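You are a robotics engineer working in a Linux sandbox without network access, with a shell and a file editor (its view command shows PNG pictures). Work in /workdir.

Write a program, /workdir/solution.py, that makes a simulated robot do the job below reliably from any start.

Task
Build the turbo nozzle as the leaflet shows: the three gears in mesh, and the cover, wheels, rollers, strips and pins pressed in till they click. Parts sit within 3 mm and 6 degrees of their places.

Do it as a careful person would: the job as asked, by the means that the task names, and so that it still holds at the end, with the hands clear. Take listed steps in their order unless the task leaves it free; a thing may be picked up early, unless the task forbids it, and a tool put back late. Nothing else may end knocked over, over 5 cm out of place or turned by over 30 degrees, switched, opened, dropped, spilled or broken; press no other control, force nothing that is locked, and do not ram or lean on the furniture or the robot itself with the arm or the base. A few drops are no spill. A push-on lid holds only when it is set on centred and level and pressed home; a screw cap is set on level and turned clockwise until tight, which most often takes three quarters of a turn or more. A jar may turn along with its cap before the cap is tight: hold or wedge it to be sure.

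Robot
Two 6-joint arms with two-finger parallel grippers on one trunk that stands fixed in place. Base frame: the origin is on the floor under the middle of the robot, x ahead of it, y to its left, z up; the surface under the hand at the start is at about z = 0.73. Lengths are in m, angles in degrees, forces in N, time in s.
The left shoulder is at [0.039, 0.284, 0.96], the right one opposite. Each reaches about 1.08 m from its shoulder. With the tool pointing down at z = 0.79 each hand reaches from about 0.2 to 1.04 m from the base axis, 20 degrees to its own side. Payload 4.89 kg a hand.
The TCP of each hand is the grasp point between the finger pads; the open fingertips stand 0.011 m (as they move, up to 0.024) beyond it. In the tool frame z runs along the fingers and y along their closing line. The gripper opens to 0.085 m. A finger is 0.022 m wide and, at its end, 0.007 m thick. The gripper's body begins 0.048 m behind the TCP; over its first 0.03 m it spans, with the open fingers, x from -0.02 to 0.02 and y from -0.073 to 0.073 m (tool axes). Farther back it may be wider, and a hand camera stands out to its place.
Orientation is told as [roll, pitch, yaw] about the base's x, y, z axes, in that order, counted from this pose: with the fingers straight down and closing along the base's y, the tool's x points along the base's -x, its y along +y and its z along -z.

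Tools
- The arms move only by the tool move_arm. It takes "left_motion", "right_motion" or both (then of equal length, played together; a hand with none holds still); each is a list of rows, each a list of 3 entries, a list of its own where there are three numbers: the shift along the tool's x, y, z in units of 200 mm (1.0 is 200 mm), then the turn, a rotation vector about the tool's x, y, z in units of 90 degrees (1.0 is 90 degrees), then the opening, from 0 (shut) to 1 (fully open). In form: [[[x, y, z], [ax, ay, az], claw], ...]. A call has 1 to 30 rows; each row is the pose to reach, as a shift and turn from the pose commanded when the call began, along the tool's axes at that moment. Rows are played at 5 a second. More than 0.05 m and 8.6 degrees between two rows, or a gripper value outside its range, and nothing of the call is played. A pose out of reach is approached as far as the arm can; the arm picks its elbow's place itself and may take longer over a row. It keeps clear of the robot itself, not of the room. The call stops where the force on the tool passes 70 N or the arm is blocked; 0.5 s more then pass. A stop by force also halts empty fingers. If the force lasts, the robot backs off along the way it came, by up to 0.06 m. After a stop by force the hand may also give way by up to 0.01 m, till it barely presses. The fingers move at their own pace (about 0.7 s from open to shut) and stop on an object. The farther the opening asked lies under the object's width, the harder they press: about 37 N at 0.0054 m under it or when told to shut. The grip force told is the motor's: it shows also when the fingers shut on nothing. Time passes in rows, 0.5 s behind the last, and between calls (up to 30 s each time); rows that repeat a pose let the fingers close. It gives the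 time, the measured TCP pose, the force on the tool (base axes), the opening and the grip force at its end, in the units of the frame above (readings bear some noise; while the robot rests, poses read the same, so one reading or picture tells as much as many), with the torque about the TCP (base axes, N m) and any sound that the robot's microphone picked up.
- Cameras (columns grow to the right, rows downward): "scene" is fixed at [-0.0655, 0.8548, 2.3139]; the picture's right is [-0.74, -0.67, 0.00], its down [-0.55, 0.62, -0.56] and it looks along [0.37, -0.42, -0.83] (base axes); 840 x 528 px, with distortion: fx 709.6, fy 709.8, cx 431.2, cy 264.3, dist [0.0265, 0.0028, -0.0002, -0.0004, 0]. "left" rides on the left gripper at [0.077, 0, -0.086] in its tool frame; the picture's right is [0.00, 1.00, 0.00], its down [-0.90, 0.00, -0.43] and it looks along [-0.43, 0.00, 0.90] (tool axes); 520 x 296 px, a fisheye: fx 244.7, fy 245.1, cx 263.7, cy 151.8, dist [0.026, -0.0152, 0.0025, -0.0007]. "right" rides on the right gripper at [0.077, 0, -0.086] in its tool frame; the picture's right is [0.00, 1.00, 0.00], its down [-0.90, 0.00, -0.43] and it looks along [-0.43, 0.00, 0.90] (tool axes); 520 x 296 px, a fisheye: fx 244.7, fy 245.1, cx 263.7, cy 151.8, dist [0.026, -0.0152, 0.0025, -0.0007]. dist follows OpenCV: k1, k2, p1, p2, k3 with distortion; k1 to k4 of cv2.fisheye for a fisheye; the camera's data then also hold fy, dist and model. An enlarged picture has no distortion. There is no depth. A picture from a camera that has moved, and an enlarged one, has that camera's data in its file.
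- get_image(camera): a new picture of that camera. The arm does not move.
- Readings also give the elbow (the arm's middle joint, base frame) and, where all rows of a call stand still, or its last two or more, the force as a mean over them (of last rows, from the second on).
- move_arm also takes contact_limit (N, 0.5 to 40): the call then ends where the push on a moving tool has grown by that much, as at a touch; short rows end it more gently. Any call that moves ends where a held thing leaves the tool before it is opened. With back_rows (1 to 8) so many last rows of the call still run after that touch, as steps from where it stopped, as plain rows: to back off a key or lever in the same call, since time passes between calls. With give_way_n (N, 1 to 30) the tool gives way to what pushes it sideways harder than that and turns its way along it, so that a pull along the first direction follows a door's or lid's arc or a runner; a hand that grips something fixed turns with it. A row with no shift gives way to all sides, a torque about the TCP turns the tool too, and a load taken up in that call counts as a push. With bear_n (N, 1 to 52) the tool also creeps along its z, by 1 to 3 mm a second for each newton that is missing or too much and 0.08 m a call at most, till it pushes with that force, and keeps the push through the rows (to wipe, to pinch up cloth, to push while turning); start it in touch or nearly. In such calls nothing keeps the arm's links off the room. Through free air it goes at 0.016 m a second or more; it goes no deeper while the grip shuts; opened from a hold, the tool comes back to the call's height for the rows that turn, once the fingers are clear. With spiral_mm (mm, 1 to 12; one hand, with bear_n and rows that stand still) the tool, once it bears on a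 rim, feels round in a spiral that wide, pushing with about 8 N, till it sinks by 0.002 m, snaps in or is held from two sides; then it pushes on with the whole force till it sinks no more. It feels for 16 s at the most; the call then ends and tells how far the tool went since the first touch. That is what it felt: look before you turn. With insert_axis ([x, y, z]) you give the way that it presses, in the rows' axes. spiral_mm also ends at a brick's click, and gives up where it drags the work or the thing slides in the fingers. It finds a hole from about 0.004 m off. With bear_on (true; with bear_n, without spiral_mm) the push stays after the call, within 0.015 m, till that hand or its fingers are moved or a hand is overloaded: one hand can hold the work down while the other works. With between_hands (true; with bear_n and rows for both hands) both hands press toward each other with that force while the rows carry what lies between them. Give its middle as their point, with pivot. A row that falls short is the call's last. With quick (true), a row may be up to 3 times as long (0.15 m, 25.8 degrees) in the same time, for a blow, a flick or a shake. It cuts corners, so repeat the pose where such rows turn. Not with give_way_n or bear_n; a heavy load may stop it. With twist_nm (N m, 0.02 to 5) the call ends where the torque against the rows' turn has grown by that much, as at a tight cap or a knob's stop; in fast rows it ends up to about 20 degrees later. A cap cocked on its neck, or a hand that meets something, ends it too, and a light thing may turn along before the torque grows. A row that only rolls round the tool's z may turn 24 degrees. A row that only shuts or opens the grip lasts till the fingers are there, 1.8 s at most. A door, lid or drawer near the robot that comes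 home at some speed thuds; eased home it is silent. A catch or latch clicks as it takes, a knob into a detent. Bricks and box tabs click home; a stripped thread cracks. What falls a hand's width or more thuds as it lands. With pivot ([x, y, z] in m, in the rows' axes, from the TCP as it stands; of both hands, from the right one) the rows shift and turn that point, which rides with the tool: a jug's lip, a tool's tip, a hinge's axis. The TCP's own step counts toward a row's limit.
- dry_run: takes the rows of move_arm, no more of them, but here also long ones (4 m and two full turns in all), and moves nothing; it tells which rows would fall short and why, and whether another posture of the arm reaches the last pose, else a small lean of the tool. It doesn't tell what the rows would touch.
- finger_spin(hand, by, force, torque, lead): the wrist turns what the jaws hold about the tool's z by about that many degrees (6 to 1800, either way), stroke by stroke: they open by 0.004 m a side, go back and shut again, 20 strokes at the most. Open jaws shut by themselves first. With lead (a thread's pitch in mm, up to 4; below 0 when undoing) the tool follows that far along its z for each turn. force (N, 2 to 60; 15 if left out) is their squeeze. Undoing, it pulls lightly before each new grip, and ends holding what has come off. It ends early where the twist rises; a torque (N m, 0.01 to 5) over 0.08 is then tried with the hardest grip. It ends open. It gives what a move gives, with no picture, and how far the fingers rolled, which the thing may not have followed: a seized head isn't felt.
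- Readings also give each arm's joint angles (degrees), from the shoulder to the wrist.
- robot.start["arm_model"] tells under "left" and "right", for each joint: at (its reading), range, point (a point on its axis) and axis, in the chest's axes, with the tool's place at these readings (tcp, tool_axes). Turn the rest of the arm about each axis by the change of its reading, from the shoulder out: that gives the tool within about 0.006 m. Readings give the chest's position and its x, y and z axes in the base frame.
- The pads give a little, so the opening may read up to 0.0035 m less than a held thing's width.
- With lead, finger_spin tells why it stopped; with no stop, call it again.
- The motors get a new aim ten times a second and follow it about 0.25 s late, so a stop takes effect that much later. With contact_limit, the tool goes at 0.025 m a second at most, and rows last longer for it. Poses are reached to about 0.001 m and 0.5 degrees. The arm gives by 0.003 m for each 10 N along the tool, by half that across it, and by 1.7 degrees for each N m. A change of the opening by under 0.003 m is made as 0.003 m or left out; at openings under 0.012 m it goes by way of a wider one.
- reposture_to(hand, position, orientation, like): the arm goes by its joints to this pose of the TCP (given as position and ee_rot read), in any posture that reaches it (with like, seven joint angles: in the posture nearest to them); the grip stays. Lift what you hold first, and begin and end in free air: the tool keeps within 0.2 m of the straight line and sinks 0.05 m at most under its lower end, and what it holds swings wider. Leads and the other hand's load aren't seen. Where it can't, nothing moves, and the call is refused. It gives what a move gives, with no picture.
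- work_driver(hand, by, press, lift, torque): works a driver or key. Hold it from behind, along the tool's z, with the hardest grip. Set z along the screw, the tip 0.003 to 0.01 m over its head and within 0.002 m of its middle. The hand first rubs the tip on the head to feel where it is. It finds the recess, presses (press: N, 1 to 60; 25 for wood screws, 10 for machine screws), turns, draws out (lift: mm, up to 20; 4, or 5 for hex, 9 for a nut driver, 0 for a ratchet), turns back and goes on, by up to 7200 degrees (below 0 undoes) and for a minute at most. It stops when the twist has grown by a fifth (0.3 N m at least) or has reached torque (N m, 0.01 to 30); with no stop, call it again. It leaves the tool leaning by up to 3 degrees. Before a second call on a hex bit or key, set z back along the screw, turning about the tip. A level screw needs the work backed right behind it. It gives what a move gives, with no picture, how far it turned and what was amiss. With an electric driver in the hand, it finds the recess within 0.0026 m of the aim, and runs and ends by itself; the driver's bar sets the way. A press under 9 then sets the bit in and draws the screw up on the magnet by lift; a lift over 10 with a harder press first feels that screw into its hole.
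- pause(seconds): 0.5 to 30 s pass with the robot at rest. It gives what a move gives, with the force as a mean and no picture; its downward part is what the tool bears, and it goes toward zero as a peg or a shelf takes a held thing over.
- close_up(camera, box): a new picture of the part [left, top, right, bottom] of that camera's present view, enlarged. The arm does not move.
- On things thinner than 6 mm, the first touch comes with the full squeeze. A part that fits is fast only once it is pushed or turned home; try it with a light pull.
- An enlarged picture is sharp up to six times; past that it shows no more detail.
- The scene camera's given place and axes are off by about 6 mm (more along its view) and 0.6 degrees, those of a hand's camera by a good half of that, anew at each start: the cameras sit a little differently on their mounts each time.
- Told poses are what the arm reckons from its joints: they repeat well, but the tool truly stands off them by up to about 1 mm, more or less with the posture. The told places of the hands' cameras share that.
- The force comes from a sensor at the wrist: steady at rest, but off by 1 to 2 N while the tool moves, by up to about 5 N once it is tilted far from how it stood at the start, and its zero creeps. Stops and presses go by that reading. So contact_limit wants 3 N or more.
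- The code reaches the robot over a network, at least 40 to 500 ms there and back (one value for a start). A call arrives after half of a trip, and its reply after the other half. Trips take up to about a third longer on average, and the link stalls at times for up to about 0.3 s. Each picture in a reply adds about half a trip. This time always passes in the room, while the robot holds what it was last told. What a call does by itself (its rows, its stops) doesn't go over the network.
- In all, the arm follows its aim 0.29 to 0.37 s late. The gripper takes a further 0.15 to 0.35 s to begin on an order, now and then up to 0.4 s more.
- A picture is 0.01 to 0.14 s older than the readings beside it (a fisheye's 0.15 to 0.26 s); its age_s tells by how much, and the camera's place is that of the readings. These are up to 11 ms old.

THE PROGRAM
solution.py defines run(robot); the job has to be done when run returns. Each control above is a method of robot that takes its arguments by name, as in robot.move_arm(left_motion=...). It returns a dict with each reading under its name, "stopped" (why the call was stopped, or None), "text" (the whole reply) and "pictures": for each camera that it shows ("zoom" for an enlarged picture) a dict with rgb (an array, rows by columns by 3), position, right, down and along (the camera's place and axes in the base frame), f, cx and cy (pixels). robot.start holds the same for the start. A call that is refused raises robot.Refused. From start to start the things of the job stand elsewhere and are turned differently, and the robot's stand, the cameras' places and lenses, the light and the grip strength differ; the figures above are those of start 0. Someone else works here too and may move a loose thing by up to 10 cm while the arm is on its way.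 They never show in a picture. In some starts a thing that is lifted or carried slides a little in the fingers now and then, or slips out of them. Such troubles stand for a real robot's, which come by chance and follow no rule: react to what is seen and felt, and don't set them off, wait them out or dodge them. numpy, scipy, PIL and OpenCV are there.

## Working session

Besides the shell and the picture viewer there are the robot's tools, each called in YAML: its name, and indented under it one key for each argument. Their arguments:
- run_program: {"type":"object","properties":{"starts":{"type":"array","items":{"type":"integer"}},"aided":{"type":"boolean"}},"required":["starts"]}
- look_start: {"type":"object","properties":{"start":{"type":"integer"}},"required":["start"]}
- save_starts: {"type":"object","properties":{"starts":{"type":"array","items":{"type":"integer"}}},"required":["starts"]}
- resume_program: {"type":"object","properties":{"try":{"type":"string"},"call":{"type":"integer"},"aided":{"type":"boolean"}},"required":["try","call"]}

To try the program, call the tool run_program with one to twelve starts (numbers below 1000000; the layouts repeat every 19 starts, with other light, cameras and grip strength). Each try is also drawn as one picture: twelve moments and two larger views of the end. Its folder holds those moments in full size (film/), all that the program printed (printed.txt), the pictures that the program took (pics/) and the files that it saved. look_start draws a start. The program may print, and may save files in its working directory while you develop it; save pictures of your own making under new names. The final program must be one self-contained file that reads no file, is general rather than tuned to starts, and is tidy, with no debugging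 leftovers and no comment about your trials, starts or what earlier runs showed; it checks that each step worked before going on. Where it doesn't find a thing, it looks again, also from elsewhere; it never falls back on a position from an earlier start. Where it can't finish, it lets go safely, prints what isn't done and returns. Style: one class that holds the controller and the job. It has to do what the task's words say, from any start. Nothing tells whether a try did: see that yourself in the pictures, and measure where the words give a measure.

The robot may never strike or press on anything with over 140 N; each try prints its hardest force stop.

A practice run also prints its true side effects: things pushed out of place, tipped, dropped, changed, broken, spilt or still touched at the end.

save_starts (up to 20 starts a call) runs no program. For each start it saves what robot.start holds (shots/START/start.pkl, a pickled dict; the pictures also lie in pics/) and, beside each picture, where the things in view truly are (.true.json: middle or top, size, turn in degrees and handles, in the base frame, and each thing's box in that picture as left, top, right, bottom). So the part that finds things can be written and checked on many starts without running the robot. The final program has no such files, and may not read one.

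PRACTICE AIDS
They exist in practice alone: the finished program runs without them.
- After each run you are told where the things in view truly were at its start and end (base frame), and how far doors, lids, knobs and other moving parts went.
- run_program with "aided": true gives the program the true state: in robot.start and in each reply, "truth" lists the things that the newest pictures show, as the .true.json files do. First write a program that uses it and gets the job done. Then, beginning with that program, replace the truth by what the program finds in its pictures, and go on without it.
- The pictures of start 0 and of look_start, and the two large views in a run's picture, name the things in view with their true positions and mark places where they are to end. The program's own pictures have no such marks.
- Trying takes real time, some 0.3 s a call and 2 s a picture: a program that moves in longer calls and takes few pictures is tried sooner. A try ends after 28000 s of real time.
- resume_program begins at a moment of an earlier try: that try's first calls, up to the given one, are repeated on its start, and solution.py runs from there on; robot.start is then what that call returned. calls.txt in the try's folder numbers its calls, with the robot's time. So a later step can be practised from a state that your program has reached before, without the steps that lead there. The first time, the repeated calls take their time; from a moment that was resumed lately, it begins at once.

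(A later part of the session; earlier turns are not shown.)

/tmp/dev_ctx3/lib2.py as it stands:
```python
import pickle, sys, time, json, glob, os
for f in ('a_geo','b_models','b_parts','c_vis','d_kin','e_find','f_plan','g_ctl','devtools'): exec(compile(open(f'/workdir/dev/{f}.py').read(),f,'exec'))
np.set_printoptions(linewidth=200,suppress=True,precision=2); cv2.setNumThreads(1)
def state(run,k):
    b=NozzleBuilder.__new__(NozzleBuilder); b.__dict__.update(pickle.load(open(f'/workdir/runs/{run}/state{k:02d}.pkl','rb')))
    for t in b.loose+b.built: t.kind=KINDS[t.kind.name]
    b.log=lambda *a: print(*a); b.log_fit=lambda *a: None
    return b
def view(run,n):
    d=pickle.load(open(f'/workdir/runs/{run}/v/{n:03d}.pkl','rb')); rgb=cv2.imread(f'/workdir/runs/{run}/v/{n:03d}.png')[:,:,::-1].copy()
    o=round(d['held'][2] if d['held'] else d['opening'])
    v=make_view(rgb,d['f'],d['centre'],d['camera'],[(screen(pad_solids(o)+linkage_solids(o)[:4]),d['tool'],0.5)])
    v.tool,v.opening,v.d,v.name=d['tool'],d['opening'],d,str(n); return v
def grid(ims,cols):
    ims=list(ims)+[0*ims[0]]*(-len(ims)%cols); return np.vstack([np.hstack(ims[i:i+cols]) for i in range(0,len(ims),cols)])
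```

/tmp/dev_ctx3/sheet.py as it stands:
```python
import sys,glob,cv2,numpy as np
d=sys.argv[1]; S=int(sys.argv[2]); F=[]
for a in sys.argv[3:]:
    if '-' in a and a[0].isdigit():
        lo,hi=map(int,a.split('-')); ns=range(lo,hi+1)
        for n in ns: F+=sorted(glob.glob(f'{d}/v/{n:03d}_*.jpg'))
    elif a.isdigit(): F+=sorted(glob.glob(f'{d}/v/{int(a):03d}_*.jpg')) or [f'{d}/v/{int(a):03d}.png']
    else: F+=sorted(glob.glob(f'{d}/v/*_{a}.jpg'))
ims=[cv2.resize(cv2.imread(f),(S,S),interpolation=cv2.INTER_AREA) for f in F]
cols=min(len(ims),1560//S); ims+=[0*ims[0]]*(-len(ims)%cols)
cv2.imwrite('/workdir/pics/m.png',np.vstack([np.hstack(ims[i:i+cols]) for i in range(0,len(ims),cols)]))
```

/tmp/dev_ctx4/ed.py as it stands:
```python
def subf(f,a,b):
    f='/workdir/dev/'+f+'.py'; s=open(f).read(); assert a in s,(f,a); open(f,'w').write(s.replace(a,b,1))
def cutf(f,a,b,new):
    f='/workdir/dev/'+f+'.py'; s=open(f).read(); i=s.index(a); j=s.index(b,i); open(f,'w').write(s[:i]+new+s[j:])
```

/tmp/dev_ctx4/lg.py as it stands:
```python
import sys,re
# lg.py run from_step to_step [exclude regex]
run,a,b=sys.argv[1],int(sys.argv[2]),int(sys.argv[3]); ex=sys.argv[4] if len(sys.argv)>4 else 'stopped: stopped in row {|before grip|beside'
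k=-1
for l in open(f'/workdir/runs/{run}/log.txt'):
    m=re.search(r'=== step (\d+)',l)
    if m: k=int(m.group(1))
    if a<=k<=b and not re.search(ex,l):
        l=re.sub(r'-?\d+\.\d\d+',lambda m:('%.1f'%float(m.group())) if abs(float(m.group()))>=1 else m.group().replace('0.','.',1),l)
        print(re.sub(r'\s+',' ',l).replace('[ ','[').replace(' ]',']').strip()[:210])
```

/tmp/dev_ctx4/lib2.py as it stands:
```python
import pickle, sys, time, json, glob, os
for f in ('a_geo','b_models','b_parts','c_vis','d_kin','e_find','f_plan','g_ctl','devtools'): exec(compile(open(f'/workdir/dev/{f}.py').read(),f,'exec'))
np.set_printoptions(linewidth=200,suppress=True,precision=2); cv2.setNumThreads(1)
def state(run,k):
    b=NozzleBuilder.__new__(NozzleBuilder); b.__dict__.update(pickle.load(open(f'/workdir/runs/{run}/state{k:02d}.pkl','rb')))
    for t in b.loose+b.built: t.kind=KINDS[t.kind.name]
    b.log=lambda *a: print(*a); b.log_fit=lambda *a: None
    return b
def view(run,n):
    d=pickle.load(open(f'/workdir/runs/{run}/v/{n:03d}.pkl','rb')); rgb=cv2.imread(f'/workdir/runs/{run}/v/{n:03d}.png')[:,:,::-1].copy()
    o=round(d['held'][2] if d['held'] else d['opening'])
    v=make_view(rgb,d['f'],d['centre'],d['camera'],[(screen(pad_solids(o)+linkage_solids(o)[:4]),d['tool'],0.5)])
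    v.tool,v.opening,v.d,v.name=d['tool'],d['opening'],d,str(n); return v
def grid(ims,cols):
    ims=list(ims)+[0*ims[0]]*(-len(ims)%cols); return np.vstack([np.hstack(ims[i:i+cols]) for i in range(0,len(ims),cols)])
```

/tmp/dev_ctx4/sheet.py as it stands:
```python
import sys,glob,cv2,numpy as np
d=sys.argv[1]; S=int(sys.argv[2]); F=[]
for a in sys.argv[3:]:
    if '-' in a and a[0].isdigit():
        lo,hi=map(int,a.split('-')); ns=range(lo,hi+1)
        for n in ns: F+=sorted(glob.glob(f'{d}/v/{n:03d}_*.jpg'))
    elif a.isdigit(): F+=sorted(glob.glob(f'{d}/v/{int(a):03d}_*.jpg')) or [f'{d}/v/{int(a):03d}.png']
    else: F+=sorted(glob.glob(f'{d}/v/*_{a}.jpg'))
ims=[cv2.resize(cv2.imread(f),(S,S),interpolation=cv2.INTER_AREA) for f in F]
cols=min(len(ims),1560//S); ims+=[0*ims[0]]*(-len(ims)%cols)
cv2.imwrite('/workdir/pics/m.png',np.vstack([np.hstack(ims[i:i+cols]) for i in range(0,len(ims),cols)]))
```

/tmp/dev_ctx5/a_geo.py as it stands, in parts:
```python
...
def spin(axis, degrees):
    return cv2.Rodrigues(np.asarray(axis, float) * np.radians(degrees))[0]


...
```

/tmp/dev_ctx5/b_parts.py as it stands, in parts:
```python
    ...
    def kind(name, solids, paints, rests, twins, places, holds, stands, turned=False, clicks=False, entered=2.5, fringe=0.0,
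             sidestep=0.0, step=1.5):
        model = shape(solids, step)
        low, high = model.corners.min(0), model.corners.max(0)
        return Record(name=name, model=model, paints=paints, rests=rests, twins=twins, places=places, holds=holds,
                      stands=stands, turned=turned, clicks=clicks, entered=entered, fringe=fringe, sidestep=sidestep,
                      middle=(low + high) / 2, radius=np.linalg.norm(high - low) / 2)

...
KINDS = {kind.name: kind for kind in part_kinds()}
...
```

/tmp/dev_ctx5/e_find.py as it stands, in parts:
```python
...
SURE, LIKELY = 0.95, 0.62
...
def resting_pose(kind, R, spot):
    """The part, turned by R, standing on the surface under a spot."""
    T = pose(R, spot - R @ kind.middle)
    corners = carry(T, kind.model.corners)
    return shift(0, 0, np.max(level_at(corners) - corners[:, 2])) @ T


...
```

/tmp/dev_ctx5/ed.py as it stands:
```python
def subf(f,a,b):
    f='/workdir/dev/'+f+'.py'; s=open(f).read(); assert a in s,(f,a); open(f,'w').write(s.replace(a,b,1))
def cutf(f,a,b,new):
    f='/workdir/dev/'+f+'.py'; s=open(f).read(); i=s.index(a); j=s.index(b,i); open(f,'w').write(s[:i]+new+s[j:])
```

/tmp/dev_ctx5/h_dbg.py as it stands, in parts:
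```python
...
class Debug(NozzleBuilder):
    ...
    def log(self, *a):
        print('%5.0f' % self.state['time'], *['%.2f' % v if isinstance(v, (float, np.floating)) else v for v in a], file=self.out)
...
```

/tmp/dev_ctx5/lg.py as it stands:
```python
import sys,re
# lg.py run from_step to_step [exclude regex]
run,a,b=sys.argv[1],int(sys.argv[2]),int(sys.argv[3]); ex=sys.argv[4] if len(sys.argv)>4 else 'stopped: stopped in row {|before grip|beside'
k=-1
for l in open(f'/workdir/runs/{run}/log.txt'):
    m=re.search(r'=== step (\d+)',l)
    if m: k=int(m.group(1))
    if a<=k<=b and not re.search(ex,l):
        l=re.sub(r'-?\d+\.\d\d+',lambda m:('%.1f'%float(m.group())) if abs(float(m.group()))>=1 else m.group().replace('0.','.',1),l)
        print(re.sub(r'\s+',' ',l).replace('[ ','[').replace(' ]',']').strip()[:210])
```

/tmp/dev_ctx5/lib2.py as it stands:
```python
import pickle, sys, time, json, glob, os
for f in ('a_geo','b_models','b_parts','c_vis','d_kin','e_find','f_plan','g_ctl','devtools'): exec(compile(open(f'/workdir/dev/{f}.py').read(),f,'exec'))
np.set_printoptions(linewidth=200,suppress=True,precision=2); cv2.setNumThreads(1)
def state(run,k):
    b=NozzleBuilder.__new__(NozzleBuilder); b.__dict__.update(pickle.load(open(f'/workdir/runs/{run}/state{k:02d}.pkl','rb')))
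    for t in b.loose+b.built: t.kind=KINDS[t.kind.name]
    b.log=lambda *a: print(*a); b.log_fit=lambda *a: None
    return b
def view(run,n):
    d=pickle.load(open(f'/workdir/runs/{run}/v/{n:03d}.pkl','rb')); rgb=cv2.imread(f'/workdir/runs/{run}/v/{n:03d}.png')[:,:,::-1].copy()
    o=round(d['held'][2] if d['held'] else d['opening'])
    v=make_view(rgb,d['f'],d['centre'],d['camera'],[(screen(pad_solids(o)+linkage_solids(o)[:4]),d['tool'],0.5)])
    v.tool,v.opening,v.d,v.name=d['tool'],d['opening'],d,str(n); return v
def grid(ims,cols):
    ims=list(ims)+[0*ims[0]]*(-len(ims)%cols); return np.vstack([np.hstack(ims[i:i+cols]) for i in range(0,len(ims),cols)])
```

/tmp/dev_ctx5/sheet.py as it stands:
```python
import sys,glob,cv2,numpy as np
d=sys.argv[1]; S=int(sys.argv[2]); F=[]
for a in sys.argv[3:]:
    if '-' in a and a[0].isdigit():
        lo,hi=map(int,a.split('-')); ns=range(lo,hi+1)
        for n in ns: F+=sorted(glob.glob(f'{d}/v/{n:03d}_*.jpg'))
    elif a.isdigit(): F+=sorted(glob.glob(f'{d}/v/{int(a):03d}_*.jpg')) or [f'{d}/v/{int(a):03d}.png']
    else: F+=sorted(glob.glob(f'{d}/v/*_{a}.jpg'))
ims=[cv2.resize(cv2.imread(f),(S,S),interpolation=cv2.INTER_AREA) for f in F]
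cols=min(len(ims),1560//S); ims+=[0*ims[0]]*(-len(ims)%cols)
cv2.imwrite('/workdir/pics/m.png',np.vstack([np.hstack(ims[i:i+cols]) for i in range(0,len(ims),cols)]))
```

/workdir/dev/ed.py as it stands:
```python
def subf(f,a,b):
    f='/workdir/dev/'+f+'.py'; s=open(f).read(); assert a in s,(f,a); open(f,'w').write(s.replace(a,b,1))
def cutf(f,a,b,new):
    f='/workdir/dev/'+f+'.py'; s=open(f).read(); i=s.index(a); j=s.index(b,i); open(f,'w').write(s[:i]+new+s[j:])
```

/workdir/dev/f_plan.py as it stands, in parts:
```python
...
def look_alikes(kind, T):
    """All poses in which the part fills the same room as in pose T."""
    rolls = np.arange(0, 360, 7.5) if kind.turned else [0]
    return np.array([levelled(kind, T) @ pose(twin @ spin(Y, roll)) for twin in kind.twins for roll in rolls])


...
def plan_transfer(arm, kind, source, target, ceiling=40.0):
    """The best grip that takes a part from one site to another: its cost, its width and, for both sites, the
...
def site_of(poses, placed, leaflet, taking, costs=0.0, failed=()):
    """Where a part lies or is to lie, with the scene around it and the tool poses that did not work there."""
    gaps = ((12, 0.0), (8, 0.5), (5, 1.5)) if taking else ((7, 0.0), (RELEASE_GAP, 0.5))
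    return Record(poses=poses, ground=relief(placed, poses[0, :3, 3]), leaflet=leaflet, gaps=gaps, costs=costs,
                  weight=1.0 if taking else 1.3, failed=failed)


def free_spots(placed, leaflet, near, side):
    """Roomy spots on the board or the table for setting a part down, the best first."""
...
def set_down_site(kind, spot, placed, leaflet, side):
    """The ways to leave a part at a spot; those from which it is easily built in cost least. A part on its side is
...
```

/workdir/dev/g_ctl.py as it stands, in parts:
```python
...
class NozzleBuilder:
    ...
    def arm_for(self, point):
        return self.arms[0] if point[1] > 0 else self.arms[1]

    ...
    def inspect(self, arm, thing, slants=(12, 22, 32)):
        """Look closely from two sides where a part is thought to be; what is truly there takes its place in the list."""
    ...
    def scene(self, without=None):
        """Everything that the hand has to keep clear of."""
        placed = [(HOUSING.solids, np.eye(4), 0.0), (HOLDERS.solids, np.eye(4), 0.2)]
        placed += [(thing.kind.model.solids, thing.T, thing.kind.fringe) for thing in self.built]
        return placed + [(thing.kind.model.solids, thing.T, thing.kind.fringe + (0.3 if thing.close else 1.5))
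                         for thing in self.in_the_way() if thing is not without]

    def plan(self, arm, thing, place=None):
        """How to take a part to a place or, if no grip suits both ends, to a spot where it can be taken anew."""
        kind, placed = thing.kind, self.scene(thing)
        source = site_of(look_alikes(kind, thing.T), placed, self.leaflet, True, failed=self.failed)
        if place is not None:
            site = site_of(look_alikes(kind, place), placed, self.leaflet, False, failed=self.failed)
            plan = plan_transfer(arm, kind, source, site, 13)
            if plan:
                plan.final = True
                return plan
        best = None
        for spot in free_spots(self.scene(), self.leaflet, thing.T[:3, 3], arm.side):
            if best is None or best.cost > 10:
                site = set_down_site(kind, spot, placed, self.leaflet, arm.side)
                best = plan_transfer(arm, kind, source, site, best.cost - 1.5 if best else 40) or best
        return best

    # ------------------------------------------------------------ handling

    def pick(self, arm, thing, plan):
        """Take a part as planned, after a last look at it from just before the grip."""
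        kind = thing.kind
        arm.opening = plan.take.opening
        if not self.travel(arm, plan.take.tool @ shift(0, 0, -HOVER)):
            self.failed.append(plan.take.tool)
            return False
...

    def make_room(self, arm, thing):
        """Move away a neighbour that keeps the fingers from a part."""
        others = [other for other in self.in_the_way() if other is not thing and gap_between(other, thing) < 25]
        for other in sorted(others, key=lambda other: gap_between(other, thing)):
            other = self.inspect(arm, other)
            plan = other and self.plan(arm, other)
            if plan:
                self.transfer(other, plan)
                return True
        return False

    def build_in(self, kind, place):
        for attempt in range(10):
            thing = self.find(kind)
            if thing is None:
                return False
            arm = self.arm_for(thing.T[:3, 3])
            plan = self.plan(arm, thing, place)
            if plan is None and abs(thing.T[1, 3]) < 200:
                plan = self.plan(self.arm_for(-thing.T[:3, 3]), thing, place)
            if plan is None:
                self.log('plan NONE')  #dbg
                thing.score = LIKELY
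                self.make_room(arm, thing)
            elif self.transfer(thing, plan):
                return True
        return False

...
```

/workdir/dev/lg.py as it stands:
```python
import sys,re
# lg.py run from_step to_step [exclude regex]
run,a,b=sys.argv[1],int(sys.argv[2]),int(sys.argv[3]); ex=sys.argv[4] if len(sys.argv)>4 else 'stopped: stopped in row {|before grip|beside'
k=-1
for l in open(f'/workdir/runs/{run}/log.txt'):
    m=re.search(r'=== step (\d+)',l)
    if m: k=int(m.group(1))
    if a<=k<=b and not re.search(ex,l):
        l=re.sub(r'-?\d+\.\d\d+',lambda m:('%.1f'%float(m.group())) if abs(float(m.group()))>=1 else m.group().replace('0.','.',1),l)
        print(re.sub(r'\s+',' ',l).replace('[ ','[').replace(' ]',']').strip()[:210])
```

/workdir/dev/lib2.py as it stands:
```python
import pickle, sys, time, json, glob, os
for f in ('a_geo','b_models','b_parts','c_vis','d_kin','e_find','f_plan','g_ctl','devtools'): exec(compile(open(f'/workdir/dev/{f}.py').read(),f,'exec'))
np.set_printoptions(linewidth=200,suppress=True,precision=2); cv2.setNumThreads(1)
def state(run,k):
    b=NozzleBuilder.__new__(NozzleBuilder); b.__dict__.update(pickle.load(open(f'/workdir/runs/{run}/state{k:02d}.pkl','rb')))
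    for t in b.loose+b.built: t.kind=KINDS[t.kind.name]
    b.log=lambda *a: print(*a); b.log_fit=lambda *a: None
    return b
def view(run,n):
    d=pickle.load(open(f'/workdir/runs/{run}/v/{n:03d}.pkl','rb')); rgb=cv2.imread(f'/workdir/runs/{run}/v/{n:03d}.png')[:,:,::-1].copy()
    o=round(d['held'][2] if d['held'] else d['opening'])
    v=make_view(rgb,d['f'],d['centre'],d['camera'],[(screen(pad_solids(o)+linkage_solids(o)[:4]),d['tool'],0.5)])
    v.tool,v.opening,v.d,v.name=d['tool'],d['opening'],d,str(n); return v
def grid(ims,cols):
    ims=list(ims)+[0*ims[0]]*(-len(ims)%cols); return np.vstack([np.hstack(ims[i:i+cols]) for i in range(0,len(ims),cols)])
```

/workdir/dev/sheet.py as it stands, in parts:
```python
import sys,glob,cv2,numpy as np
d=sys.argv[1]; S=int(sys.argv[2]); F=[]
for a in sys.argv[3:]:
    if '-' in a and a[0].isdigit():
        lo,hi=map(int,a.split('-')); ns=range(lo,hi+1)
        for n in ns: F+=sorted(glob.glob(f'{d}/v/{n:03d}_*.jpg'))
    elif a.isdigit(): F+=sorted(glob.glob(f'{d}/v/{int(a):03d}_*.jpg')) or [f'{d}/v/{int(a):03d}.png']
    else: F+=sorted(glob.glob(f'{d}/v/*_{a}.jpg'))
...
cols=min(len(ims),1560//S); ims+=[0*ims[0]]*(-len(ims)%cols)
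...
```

```bash
cd /workdir; export OMP_NUM_THREADS=1 OPENBLAS_NUM_THREADS=1; cat > dev/t27.py <<'E'
exec(open('/workdir/dev/lib2.py').read())
lean=lambda T:(round(np.degrees(np.arccos(min(1,-T[2,2])))),T[:2,2].round(1).tolist())
for run in ('020_start49','020_start51','020_start38','020_start46'):
  b=state(run,13); kind=KINDS['lock pin']; b.loose=[]
  print(run,b.arms[1].frame[:3,3], b.leaflet.corners[:,1].min(),b.leaflet.corners[:,1].max())
  for place in kind.places:
    for arm,spot,yaw in ((1,[150,-157,0],90),(1,[-140,-60,0],90),(1,[-140,-60,0],0),(0,[-140,60,0],90),(0,[-20,220,0],90)):
        arm=b.arms[arm]
        T=resting_pose(kind,spin(Z,yaw),np.array(spot,float)); thing=Record(kind=kind,T=T,score=1.1,close=True); b.loose=[thing]
        placed=b.scene(thing)
        source = site_of(look_alikes(kind, thing.T), placed, b.leaflet, True)
        site = site_of(look_alikes(kind, place), placed, b.leaflet, False)
        p=plan_transfer(arm,kind,source,site,40)
        print('  ',place[1,3],arm.name,spot,yaw,p and (round(p.cost,1),p.width,lean(p.take.tool),lean(p.put.tool)))
E
time python3 dev/t27.py; grep -h "plan" runs/020_start*/log.txt | grep -E "to \[0\. -?122" | cut -c1-120
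```

```text
020_start49 [640.63  89.7  742.21] -216.0 212.0
   122.0 right [150, -157, 0] 90 None
   122.0 right [-140, -60, 0] 90 None
   122.0 right [-140, -60, 0] 0 None
   122.0 left [-140, 60, 0] 90 (np.float64(7.9), np.float64(17.6), (38, [0.6, 0.0]), (52, [0.0, -0.8]))
   122.0 left [-20, 220, 0] 90 (np.float64(7.8), np.float64(17.6), (38, [0.6, 0.0]), (52, [0.0, -0.8]))
   -122.0 right [150, -157, 0] 90 (np.float64(8.4), np.float64(17.6), (30, [0.5, -0.0]), (60, [0.0, 0.9]))
   -122.0 right [-140, -60, 0] 90 (np.float64(8.0), np.float64(17.6), (38, [0.6, 0.0]), (52, [0.0, 0.8]))
   -122.0 right [-140, -60, 0] 0 (np.float64(7.0), np.float64(17.6), (45, [0.0, -0.7]), (45, [0.1, 0.7]))
   -122.0 left [-140, 60, 0] 90 (np.float64(8.5), np.float64(17.6), (38, [0.6, 0.0]), (52, [0.2, 0.8]))
   -122.0 left [-20, 220, 0] 90 (np.float64(7.9), np.float64(17.6), (45, [0.7, -0.0]), (45, [0.1, 0.7]))
020_start51 [590.07  89.38 742.45] -216.0 212.0
   122.0 right [150, -157, 0] 90 None
   122.0 right [-140, -60, 0] 90 None
   122.0 right [-140, -60, 0] 0 (np.float64(16.2), np.float64(17.6), (60, [0.0, -0.9]), (30, [0.3, -0.4]))
   122.0 left [-140, 60, 0] 90 (np.float64(8.0), np.float64(17.6), (38, [0.6, 0.0]), (52, [0.0, -0.8]))
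   122.0 left [-20, 220, 0] 90 (np.float64(8.0), np.float64(17.6), (38, [0.6, 0.0]), (52, [0.0, -0.8]))
   -122.0 right [150, -157, 0] 90 (np.float64(8.4), np.float64(17.6), (30, [0.5, -0.0]), (60, [0.0, 0.9]))
   -122.0 right [-140, -60, 0] 90 (np.float64(8.0), np.float64(17.6), (45, [0.7, -0.0]), (45, [0.0, 0.7]))
   -122.0 right [-140, -60, 0] 0 (np.float64(7.0), np.float64(17.6), (45, [0.0, -0.7]), (45, [0.1, 0.7]))
   -122.0 left [-140, 60, 0] 90 (np.float64(8.5), np.float64(17.6), (38, [0.6, 0.0]), (52, [0.1, 0.8]))
   -122.0 left [-20, 220, 0] 90 (np.float64(8.5), np.float64(17.6), (38, [0.6, 0.0]), (52, [0.1, 0.8]))
020_start38 [590.69  40.36 742.36] -213.0 215.0
   122.0 right [150, -157, 0] 90 (np.float64(15.0), np.float64(17.6), (45, [0.7, -0.0]), (45, [0.4, -0.6]))
   122.0 right [-140, -60, 0] 90 (np.float64(15.1), np.float64(17.6), (45, [0.7, -0.0]), (45, [0.4, -0.6]))
   122.0 right [-140, -60, 0] 0 (np.float64(9.3), np.float64(17.6), (60, [0.0, -0.9]), (30, [0.1, -0.5]))
   122.0 left [-140, 60, 0] 90 (np.float64(7.8), np.float64(17.6), (38, [0.6, 0.0]), (52, [0.0, -0.8]))
   122.0 left [-20, 220, 0] 90 (np.float64(7.8), np.float64(17.6), (38, [0.6, 0.0]), (52, [0.0, -0.8]))
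   -122.0 right [150, -157, 0] 90 (np.float64(8.3), np.float64(17.6), (30, [0.5, -0.0]), (60, [0.0, 0.9]))
   -122.0 right [-140, -60, 0] 90 (np.float64(7.9), np.float64(17.6), (38, [0.6, 0.0]), (52, [0.0, 0.8]))
   -122.0 right [-140, -60, 0] 0 (np.float64(7.1), np.float64(17.6), (45, [0.0, -0.7]), (45, [0.1, 0.7]))
   -122.0 left [-140, 60, 0] 90 (np.float64(8.8), np.float64(17.6), (38, [0.6, 0.0]), (52, [0.2, 0.8]))
   -122.0 left [-20, 220, 0] 90 (np.float64(8.2), np.float64(17.6), (45, [0.7, -0.0]), (45, [0.1, 0.7]))
020_start46 [691.   -59.9  742.78] -216.0 212.0
   122.0 right [150, -157, 0] 90 (np.float64(10.6), np.float64(17.6), (38, [0.6, 0.0]), (52, [0.3, -0.7]))
   122.0 right [-140, -60, 0] 90 (np.float64(10.6), np.float64(17.6), (38, [0.6, 0.0]), (52, [0.3, -0.7]))
   122.0 right [-140, -60, 0] 0 (np.float64(8.6), np.float64(17.6), (53, [0.0, -0.8]), (38, [0.2, -0.6]))
   122.0 left [-140, 60, 0] 90 (np.float64(7.9), np.float64(17.6), (38, [0.6, 0.0]), (52, [0.0, -0.8]))
   122.0 left [-20, 220, 0] 90 (np.float64(7.9), np.float64(17.6), (38, [0.6, 0.0]), (52, [0.0, -0.8]))
   -122.0 right [150, -157, 0] 90 (np.float64(8.2), np.float64(17.6), (30, [0.5, -0.0]), (60, [0.0, 0.9]))
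   -122.0 right [-140, -60, 0] 90 (np.float64(7.9), np.float64(17.6), (38, [0.6, 0.0]), (52, [0.0, 0.8]))
   -122.0 right [-140, -60, 0] 0 (np.float64(7.2), np.float64(17.6), (45, [0.0, -0.7]), (45, [0.1, 0.7]))
   -122.0 left [-140, 60, 0] 90 None
   -122.0 left [-20, 220, 0] 90 None
real	0m41.899s
user	0m39.294s
sys	0m1.728s
```

```bash
cd /workdir; export OMP_NUM_THREADS=1 OPENBLAS_NUM_THREADS=1; cat > /tmp/e2.py <<'E'
exec(open('/workdir/dev/ed.py').read())
cutf('g_ctl','    def plan(self, arm, thing, place=None):','    # ------------------------------------------------------------ handling','''    def plan_straight(self, thing, place):
        """How to take a part straight to its place: with the arm on its side or, near the middle, with the other."""
        kind, placed, spot = thing.kind, self.scene(thing), thing.T[:3, 3]
        source = site_of(look_alikes(kind, thing.T), placed, self.leaflet, True, failed=self.failed)
        target = site_of(look_alikes(kind, place), placed, self.leaflet, False, failed=self.failed)
        for arm in [self.arm_for(spot)] + [self.arm_for(-spot)] * int(abs(spot[1]) < 200):
            plan = plan_transfer(arm, kind, source, target, 13)
            if plan:
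                plan.final = True
                return plan
        return None

    def plan_aside(self, thing, place=None):
        """How to take a part to a spot where it can be taken anew, at best one from which it gets to its place."""
        kind, placed, arm = thing.kind, self.scene(thing), self.arm_for(thing.T[:3, 3])
        source, best = site_of(look_alikes(kind, thing.T), placed, self.leaflet, True, failed=self.failed), None
        for side in (arm.side, -arm.side):
            for spot in free_spots(self.scene(), self.leaflet, thing.T[:3, 3], side):
                target = set_down_site(kind, spot, placed, self.leaflet, side)
                plan = plan_transfer(arm, kind, source, target, best.cost - 1.5 if best else 40)
                if plan and place is not None:
                    before, thing.T = thing.T, plan.put.part
                    plan.cost += 0 if self.plan_straight(thing, place) else 12
                    thing.T = before
                if plan and (best is None or plan.cost < best.cost):
                    best = plan
                if best and best.cost < 12:
                    return best
        return best

''')
subf('g_ctl',"plan = other and self.plan(arm, other)","plan = other and self.plan_aside(other)")
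subf('g_ctl','''            arm = self.arm_for(thing.T[:3, 3])
            plan = self.plan(arm, thing, place)
            if plan is None and abs(thing.T[1, 3]) < 200:
                plan = self.plan(self.arm_for(-thing.T[:3, 3]), thing, place)
            if plan is None:
                self.log('plan NONE')  #dbg
                thing.score = LIKELY
                self.make_room(arm, thing)
''','''            plan = self.plan_straight(thing, place) or self.plan_aside(thing, place)
            if plan is None:
                self.log('plan NONE')  #dbg
                thing.score = LIKELY
                self.make_room(thing)
''')
subf('g_ctl',"def make_room(self, arm, thing):","def make_room(self, thing):")
subf('g_ctl',"            other = self.inspect(arm, other)\n","            other = self.inspect(self.arm_for(other.T[:3, 3]), other)\n")
E
python3 /tmp/e2.py; cat > dev/t26.py <<'E'
exec(open('/workdir/dev/lib2.py').read())
def chain(b,kind,T,place):
    row=[]; t0=time.time()
    for i in range(6):
        thing=Record(kind=kind,T=T,score=1.1,close=True); b.loose=[thing]
        p=b.plan_straight(thing,place) or b.plan_aside(thing,place)
        if p is None: row.append('-'); break
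        T=p.put.part; row.append(p.arm.name[0]+('F' if p.final else 'v')+'%.1f'%p.cost+str(T[:2,3].round())+str(T[:3,2].round(1)))
        if p.final: break
    print(*row,'%.0fs'%(time.time()-t0))
for run in ('020_start49','020_start51'):
  b=state(run,13); kind=KINDS['lock pin']
  for spot,yaw in (([150,-157,0],0),([40,-400,0],60)):
    chain(b,kind,resting_pose(kind,spin(Z,yaw),np.array(spot,float)),kind.places[0])
b=state('016_start39',9); kind=KINDS['bristle strip']
for spot,yaw in (([-150,-200,0],180),([-20,-300,0],90),([150,-300,0],90)):
    chain(b,kind,resting_pose(kind,spin(Z,yaw)@spin(Y,90),np.array(spot,float)),kind.places[1])
E
time python3 dev/t26.py
```

```text
lF7.5[  0. 122.][-0.1  1.  -0. ] 2s
rv0.2[-140.  -47.][-0. -0. -1.] lF7.2[  0. 122.][-0.1  1.  -0. ] 8s
lF7.5[  0. 122.][-0.1  1.  -0. ] 2s
rv0.2[-140.  -47.][0. 0. 1.] lF7.2[  0. 122.][-0.1  1.  -0. ] 9s
rv24.1[-190.  -33.][ 0. -1.  0.] rv8.2[-190. -140.][0. 0. 1.] rF2.7[ 36. -92.][0. 0. 1.] 12s
rv11.8[-10. 230.][0. 0. 1.] lF2.6[ 36. -92.][0. 0. 1.] 8s
rv24.4[ -0. 293.][0. 1. 0.] lv8.0[  0. 220.][0. 0. 1.] lF2.6[ 36. -92.][0. 0. 1.] 11s
real	0m52.555s
user	0m50.823s
sys	0m1.014s
```

```bash
cd /workdir; python3 dev/lg.py 020_start51 2 3 'scan|beside|stopped: stopped in row|housing here' | cut -c1-150 | head -80
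```

```text
164 === step 2 idler gear call 80 real 457 cpu 42
171 inspect idler gear -> idler gear [131.9 271.6 10.8] [.07 -.01 1.] .93 .66 .54 -.59 pic 34
171 plan left final c1.5 w8 1/ 1> 0/ 0 open 20 15 to [30.6 -34. 25.] tip [0. 0. 6.5] pic 34
178 before grip [-.33 .03 .13 -.35 .57 -.08] .82 102
182 gripped 8.0 7.9 35.5 [-.25 .45 0.4] [-.02 -0.1 .06 -0.1 -.02 -.14]
184 in hand [.05 .04 .33 -.26 -0. .14] .90 32 pic 36
190 in hand [-.85 -.05 -.73 .09 -0. -.11] .80 31 pic 37
196 touch [.62 .06 3.5 -.19 .17 .28] F [0.3 -0. 0.9] at w 7.9
198 leaned [.92 -.04 3.3 -.19 .17 .28] F [-1.6 0.9 8.3] at [-8. -7.] w 7.9
200 eased [.72 -.24 3.6 -.19 .17 .28] F [0.1 0.2 2.] at [-31. -12.] w 7.9
202 lifted [.52 -.14 31.5 -.19 .17 .28] F [0.4 -0.4 -0.5] at w 7.9
202 in hand [-1.2 -0. -1. -0. 0. .02] .83 28 pic 38
205 touch [-.22 -.36 21.2 0.3 -.13 -.14] F [0.1 -0.1 1.8] at [46. -10.] w 7.9
207 leaned [.28 -.46 20.7 0.4 -.23 -.14] F [-1. 0.5 7.9] at [9. 2.] w 7.9
209 eased [-.62 -.15 21.3 0.4 -.13 -.14] F [0.5 -0.5 3.] at [3. 8.] w 7.9
210 lifted [-.32 .14 32.3 0.3 -.13 -.14] F [-1.1 0.1 0.] at w 7.9
210 in hand [-.79 .01 -.66 .08 -0. -.07] .81 26 pic 39
214 touch [-.15 -.45 21.7 .23 -.01 -.07] F [0.7 -0.8 1.5] at w 7.9
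216 leaned [.65 -.56 21.3 .22 -.11 -.07] F [-0.6 0.1 8.3] at [-7. 11.] w 7.9
218 eased [.65 -.06 21.3 .33 -.02 -.07] F [0.8 -0.3 2.5] at [-44. 43.] w 7.9
219 lifted [.25 -.45 30.9 .23 -.01 -.07] F [0.9 0.3 0.] at w 7.9
219 in hand [-.16 -.02 -.37 .01 0. -.04] .79 26 pic 40
225 touch [.32 .14 5.2 -.08 .07 0.] F [0.3 -0.5 1.9] at [40. 44.] w 7.9
227 leaned [.42 .04 4.9 -.08 .07 0.] F [-1.6 0.1 8.1] at [3. 8.] w 7.9
229 eased [.13 .34 5.2 .02 .07 0.] F [0.5 -0.5 2.7] at [48. 13.] w 7.9
231 lifted [-.78 .05 31.9 -.08 .07 0.] F [-0.9 -1.3 0.] at w 7.9
231 in hand [.22 .06 .29 .02 0. 0.1] .81 26 pic 41
236 touch [.72 .15 11.9 -.11 -.02 .06] F [0.9 1.4 0.9] at w 7.9
238 leaned [2.9 -.06 8.8 -.12 -.52 .06] F [3.2 1.3 6.] at [-7. -19.] w 7.9
240 eased [2.5 .04 7.8 -.22 -.62 .06] F [7. 0.1 1.4] at w 7.9
242 lifted [.02 .26 30.3 -.11 -.02 .06] F [0.7 1.5 -0.3] at w 7.9
242 slip? [2.1 -.01 2.1 -.05 -.01 -.05] .80 vs .73
242 in hand [.19 -.06 .14 -.01 -0. -.07] .73 26 pic 42
245 touch [1.1 -.09 21.8 -.11 -.02 -.08] F [-0.4 -0.8 1.7] at [99. 66.] w 7.9
254 felt [2.9 -2.5 4.9 -.11 .58 -.08] F [-0.4 -0.4 7.8] at [16. 8.] w 7.9
256 eased [2.9 -2.5 5.0 -.01 .58 -.08] F [-1. -0.6 1.6] at [116. 60.] w 7.9
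258 lifted [2.9 -2.5 32.0 -.01 .58 -.08] F [-0.1 -1. 0.3] at w 7.9
258 in hand [.19 .06 .05 .01 0. .05] .75 26 pic 43
261 touch [0.8 .11 21.8 0. -.03 -.12] F [0.5 -0.7 1.4] at w 7.9
271 felt [1.0 3.2 4.9 0.3 -.53 -.13] F [0.8 0.5 7.4] at [6. -13.] w 7.9
273 eased [1.0 3.2 4.9 0.3 -.53 -.13] F [-0.2 0.5 1.5] at w 7.9
275 lifted [1.0 3.6 31.7 0.3 -.53 -.13] F [-0.2 0.1 -0.5] at w 7.9
276 LAY ASIDE [0. 250. 11.4]
283 in hand [-.74 -.62 -.39 -.86 -0. -.07] .75 66 pic 44
286 touch [-.41 -.49 4.9 -.04 .06 -.07] [-0.1 0.5 1.3]
294 inspect idler gear -> idler gear [-1.4 250.6 10.2] [-.47 -.01 .88] .85 .63 .45 -1.2 pic 46
294 plan left final c2.7 w8 1/ 1> 15/ 0 open 20 15 to [30.6 -34. 25.] tip [6. 0. 6.5] pic 46
300 before grip [-0.8 .57 .41 -.32 0.5 -.01] .83 100
306 gripped 8.0 7.9 35.7 [-.61 .68 .23] [0.1 -.24 .02 -.06 -.09 .24]
307 slip? [1.6 -.01 -2.9 -.06 -1.0 .03] .85 vs .68
307 in hand [1.6 -.01 -2.9 -.06 -1.0 .03] .85 22 pic 48
313 in hand [.02 .03 -.26 .02 -0. .02] .89 21 pic 49
313 NOT CLEAR with this hold
315 LAY ASIDE [-10. 250. 11.4]
322 in hand [.09 .07 -.24 .05 0. .01] .87 22 pic 50
325 touch [.55 -.32 2.5 0. -0. -.17] [-0.3 0.8 0.4]
334 inspect idler gear -> idler gear [-7.9 247.8 10.2] [0. -.01 1.] .89 .67 .45 -1.2 pic 52
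334 plan left final c2.7 w8 1/ 1> 15/ 0 open 20 15 to [30.6 -34. 25.] tip [6. 0. 6.5] pic 52
340 before grip [-.63 .31 .28 -.27 .43 -.19] .84 100
345 gripped 8.0 7.9 36.1 [-.46 .44 .95] [.29 .25 0.1 -.03 .05 -0.3]
347 in hand [.01 -.11 .04 -.01 -0. -.06] .76 21 pic 54
353 in hand [.26 -.04 -.02 -0. 0. -.05] .82 22 pic 55
360 touch [-.21 .12 .13 -.06 .08 .07] F [-0.1 0.1 0.8] at w 7.9
362 seated [-.67 .37 .24 -.22 0. .08] .83 93 off .82 pic 56
362 === step 3 turbine call 174 real 1249 cpu 57
369 inspect turbine -> turbine [100.3 215.2 19.5] [.23 0. .97] 1.0 .65 .71 .73 pic 58
369 plan left final c0.0 w31 0/ 0> 0/ 0 open 43 38 to [52.1 -0.3 25.] tip [0. 0. 11.5] pic 58
374 before grip [.55 .04 -.35 -.07 0. .05] .83 190
379 gripped 31.2 30.8 36.1 [-1.1 .53 .02] [.25 -.29 0.3 -.06 0.2 -.14]
380 in hand [.02 -.09 -.45 .29 -0. -.29] .66 130 pic 60
386 slip? [.27 .03 2.4 -.05 6.3 .27] .76 vs .71
386 in hand [0.5 .15 1.6 -.62 .01 .11] .71 136 pic 61
393 touch [0.5 .23 -.07 .21 -.02 .02] F [-0.8 0. 4.3] at [-2. 21.] w 30.8
395 eased [0.5 .23 .13 .11 -.02 .02] F [0.1 -0.2 2.] at [-35. 18.] w 30.8
398 seated [.65 -.06 -.65 -.08 -.01 -.07] .84 180 off .96 pic 62
```

```bash
cd /workdir; python3 dev/sheet.py runs/020_start51 480 36 37 38 48 49 55; ls runs/020_start51/v | grep -E "03[5-8]"
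```

```text
035.pkl
035.png
035_pregrip.jpg
036.pkl
036.png
037.pkl
037.png
037_align.jpg
038.pkl
038.png
038_align.jpg
```

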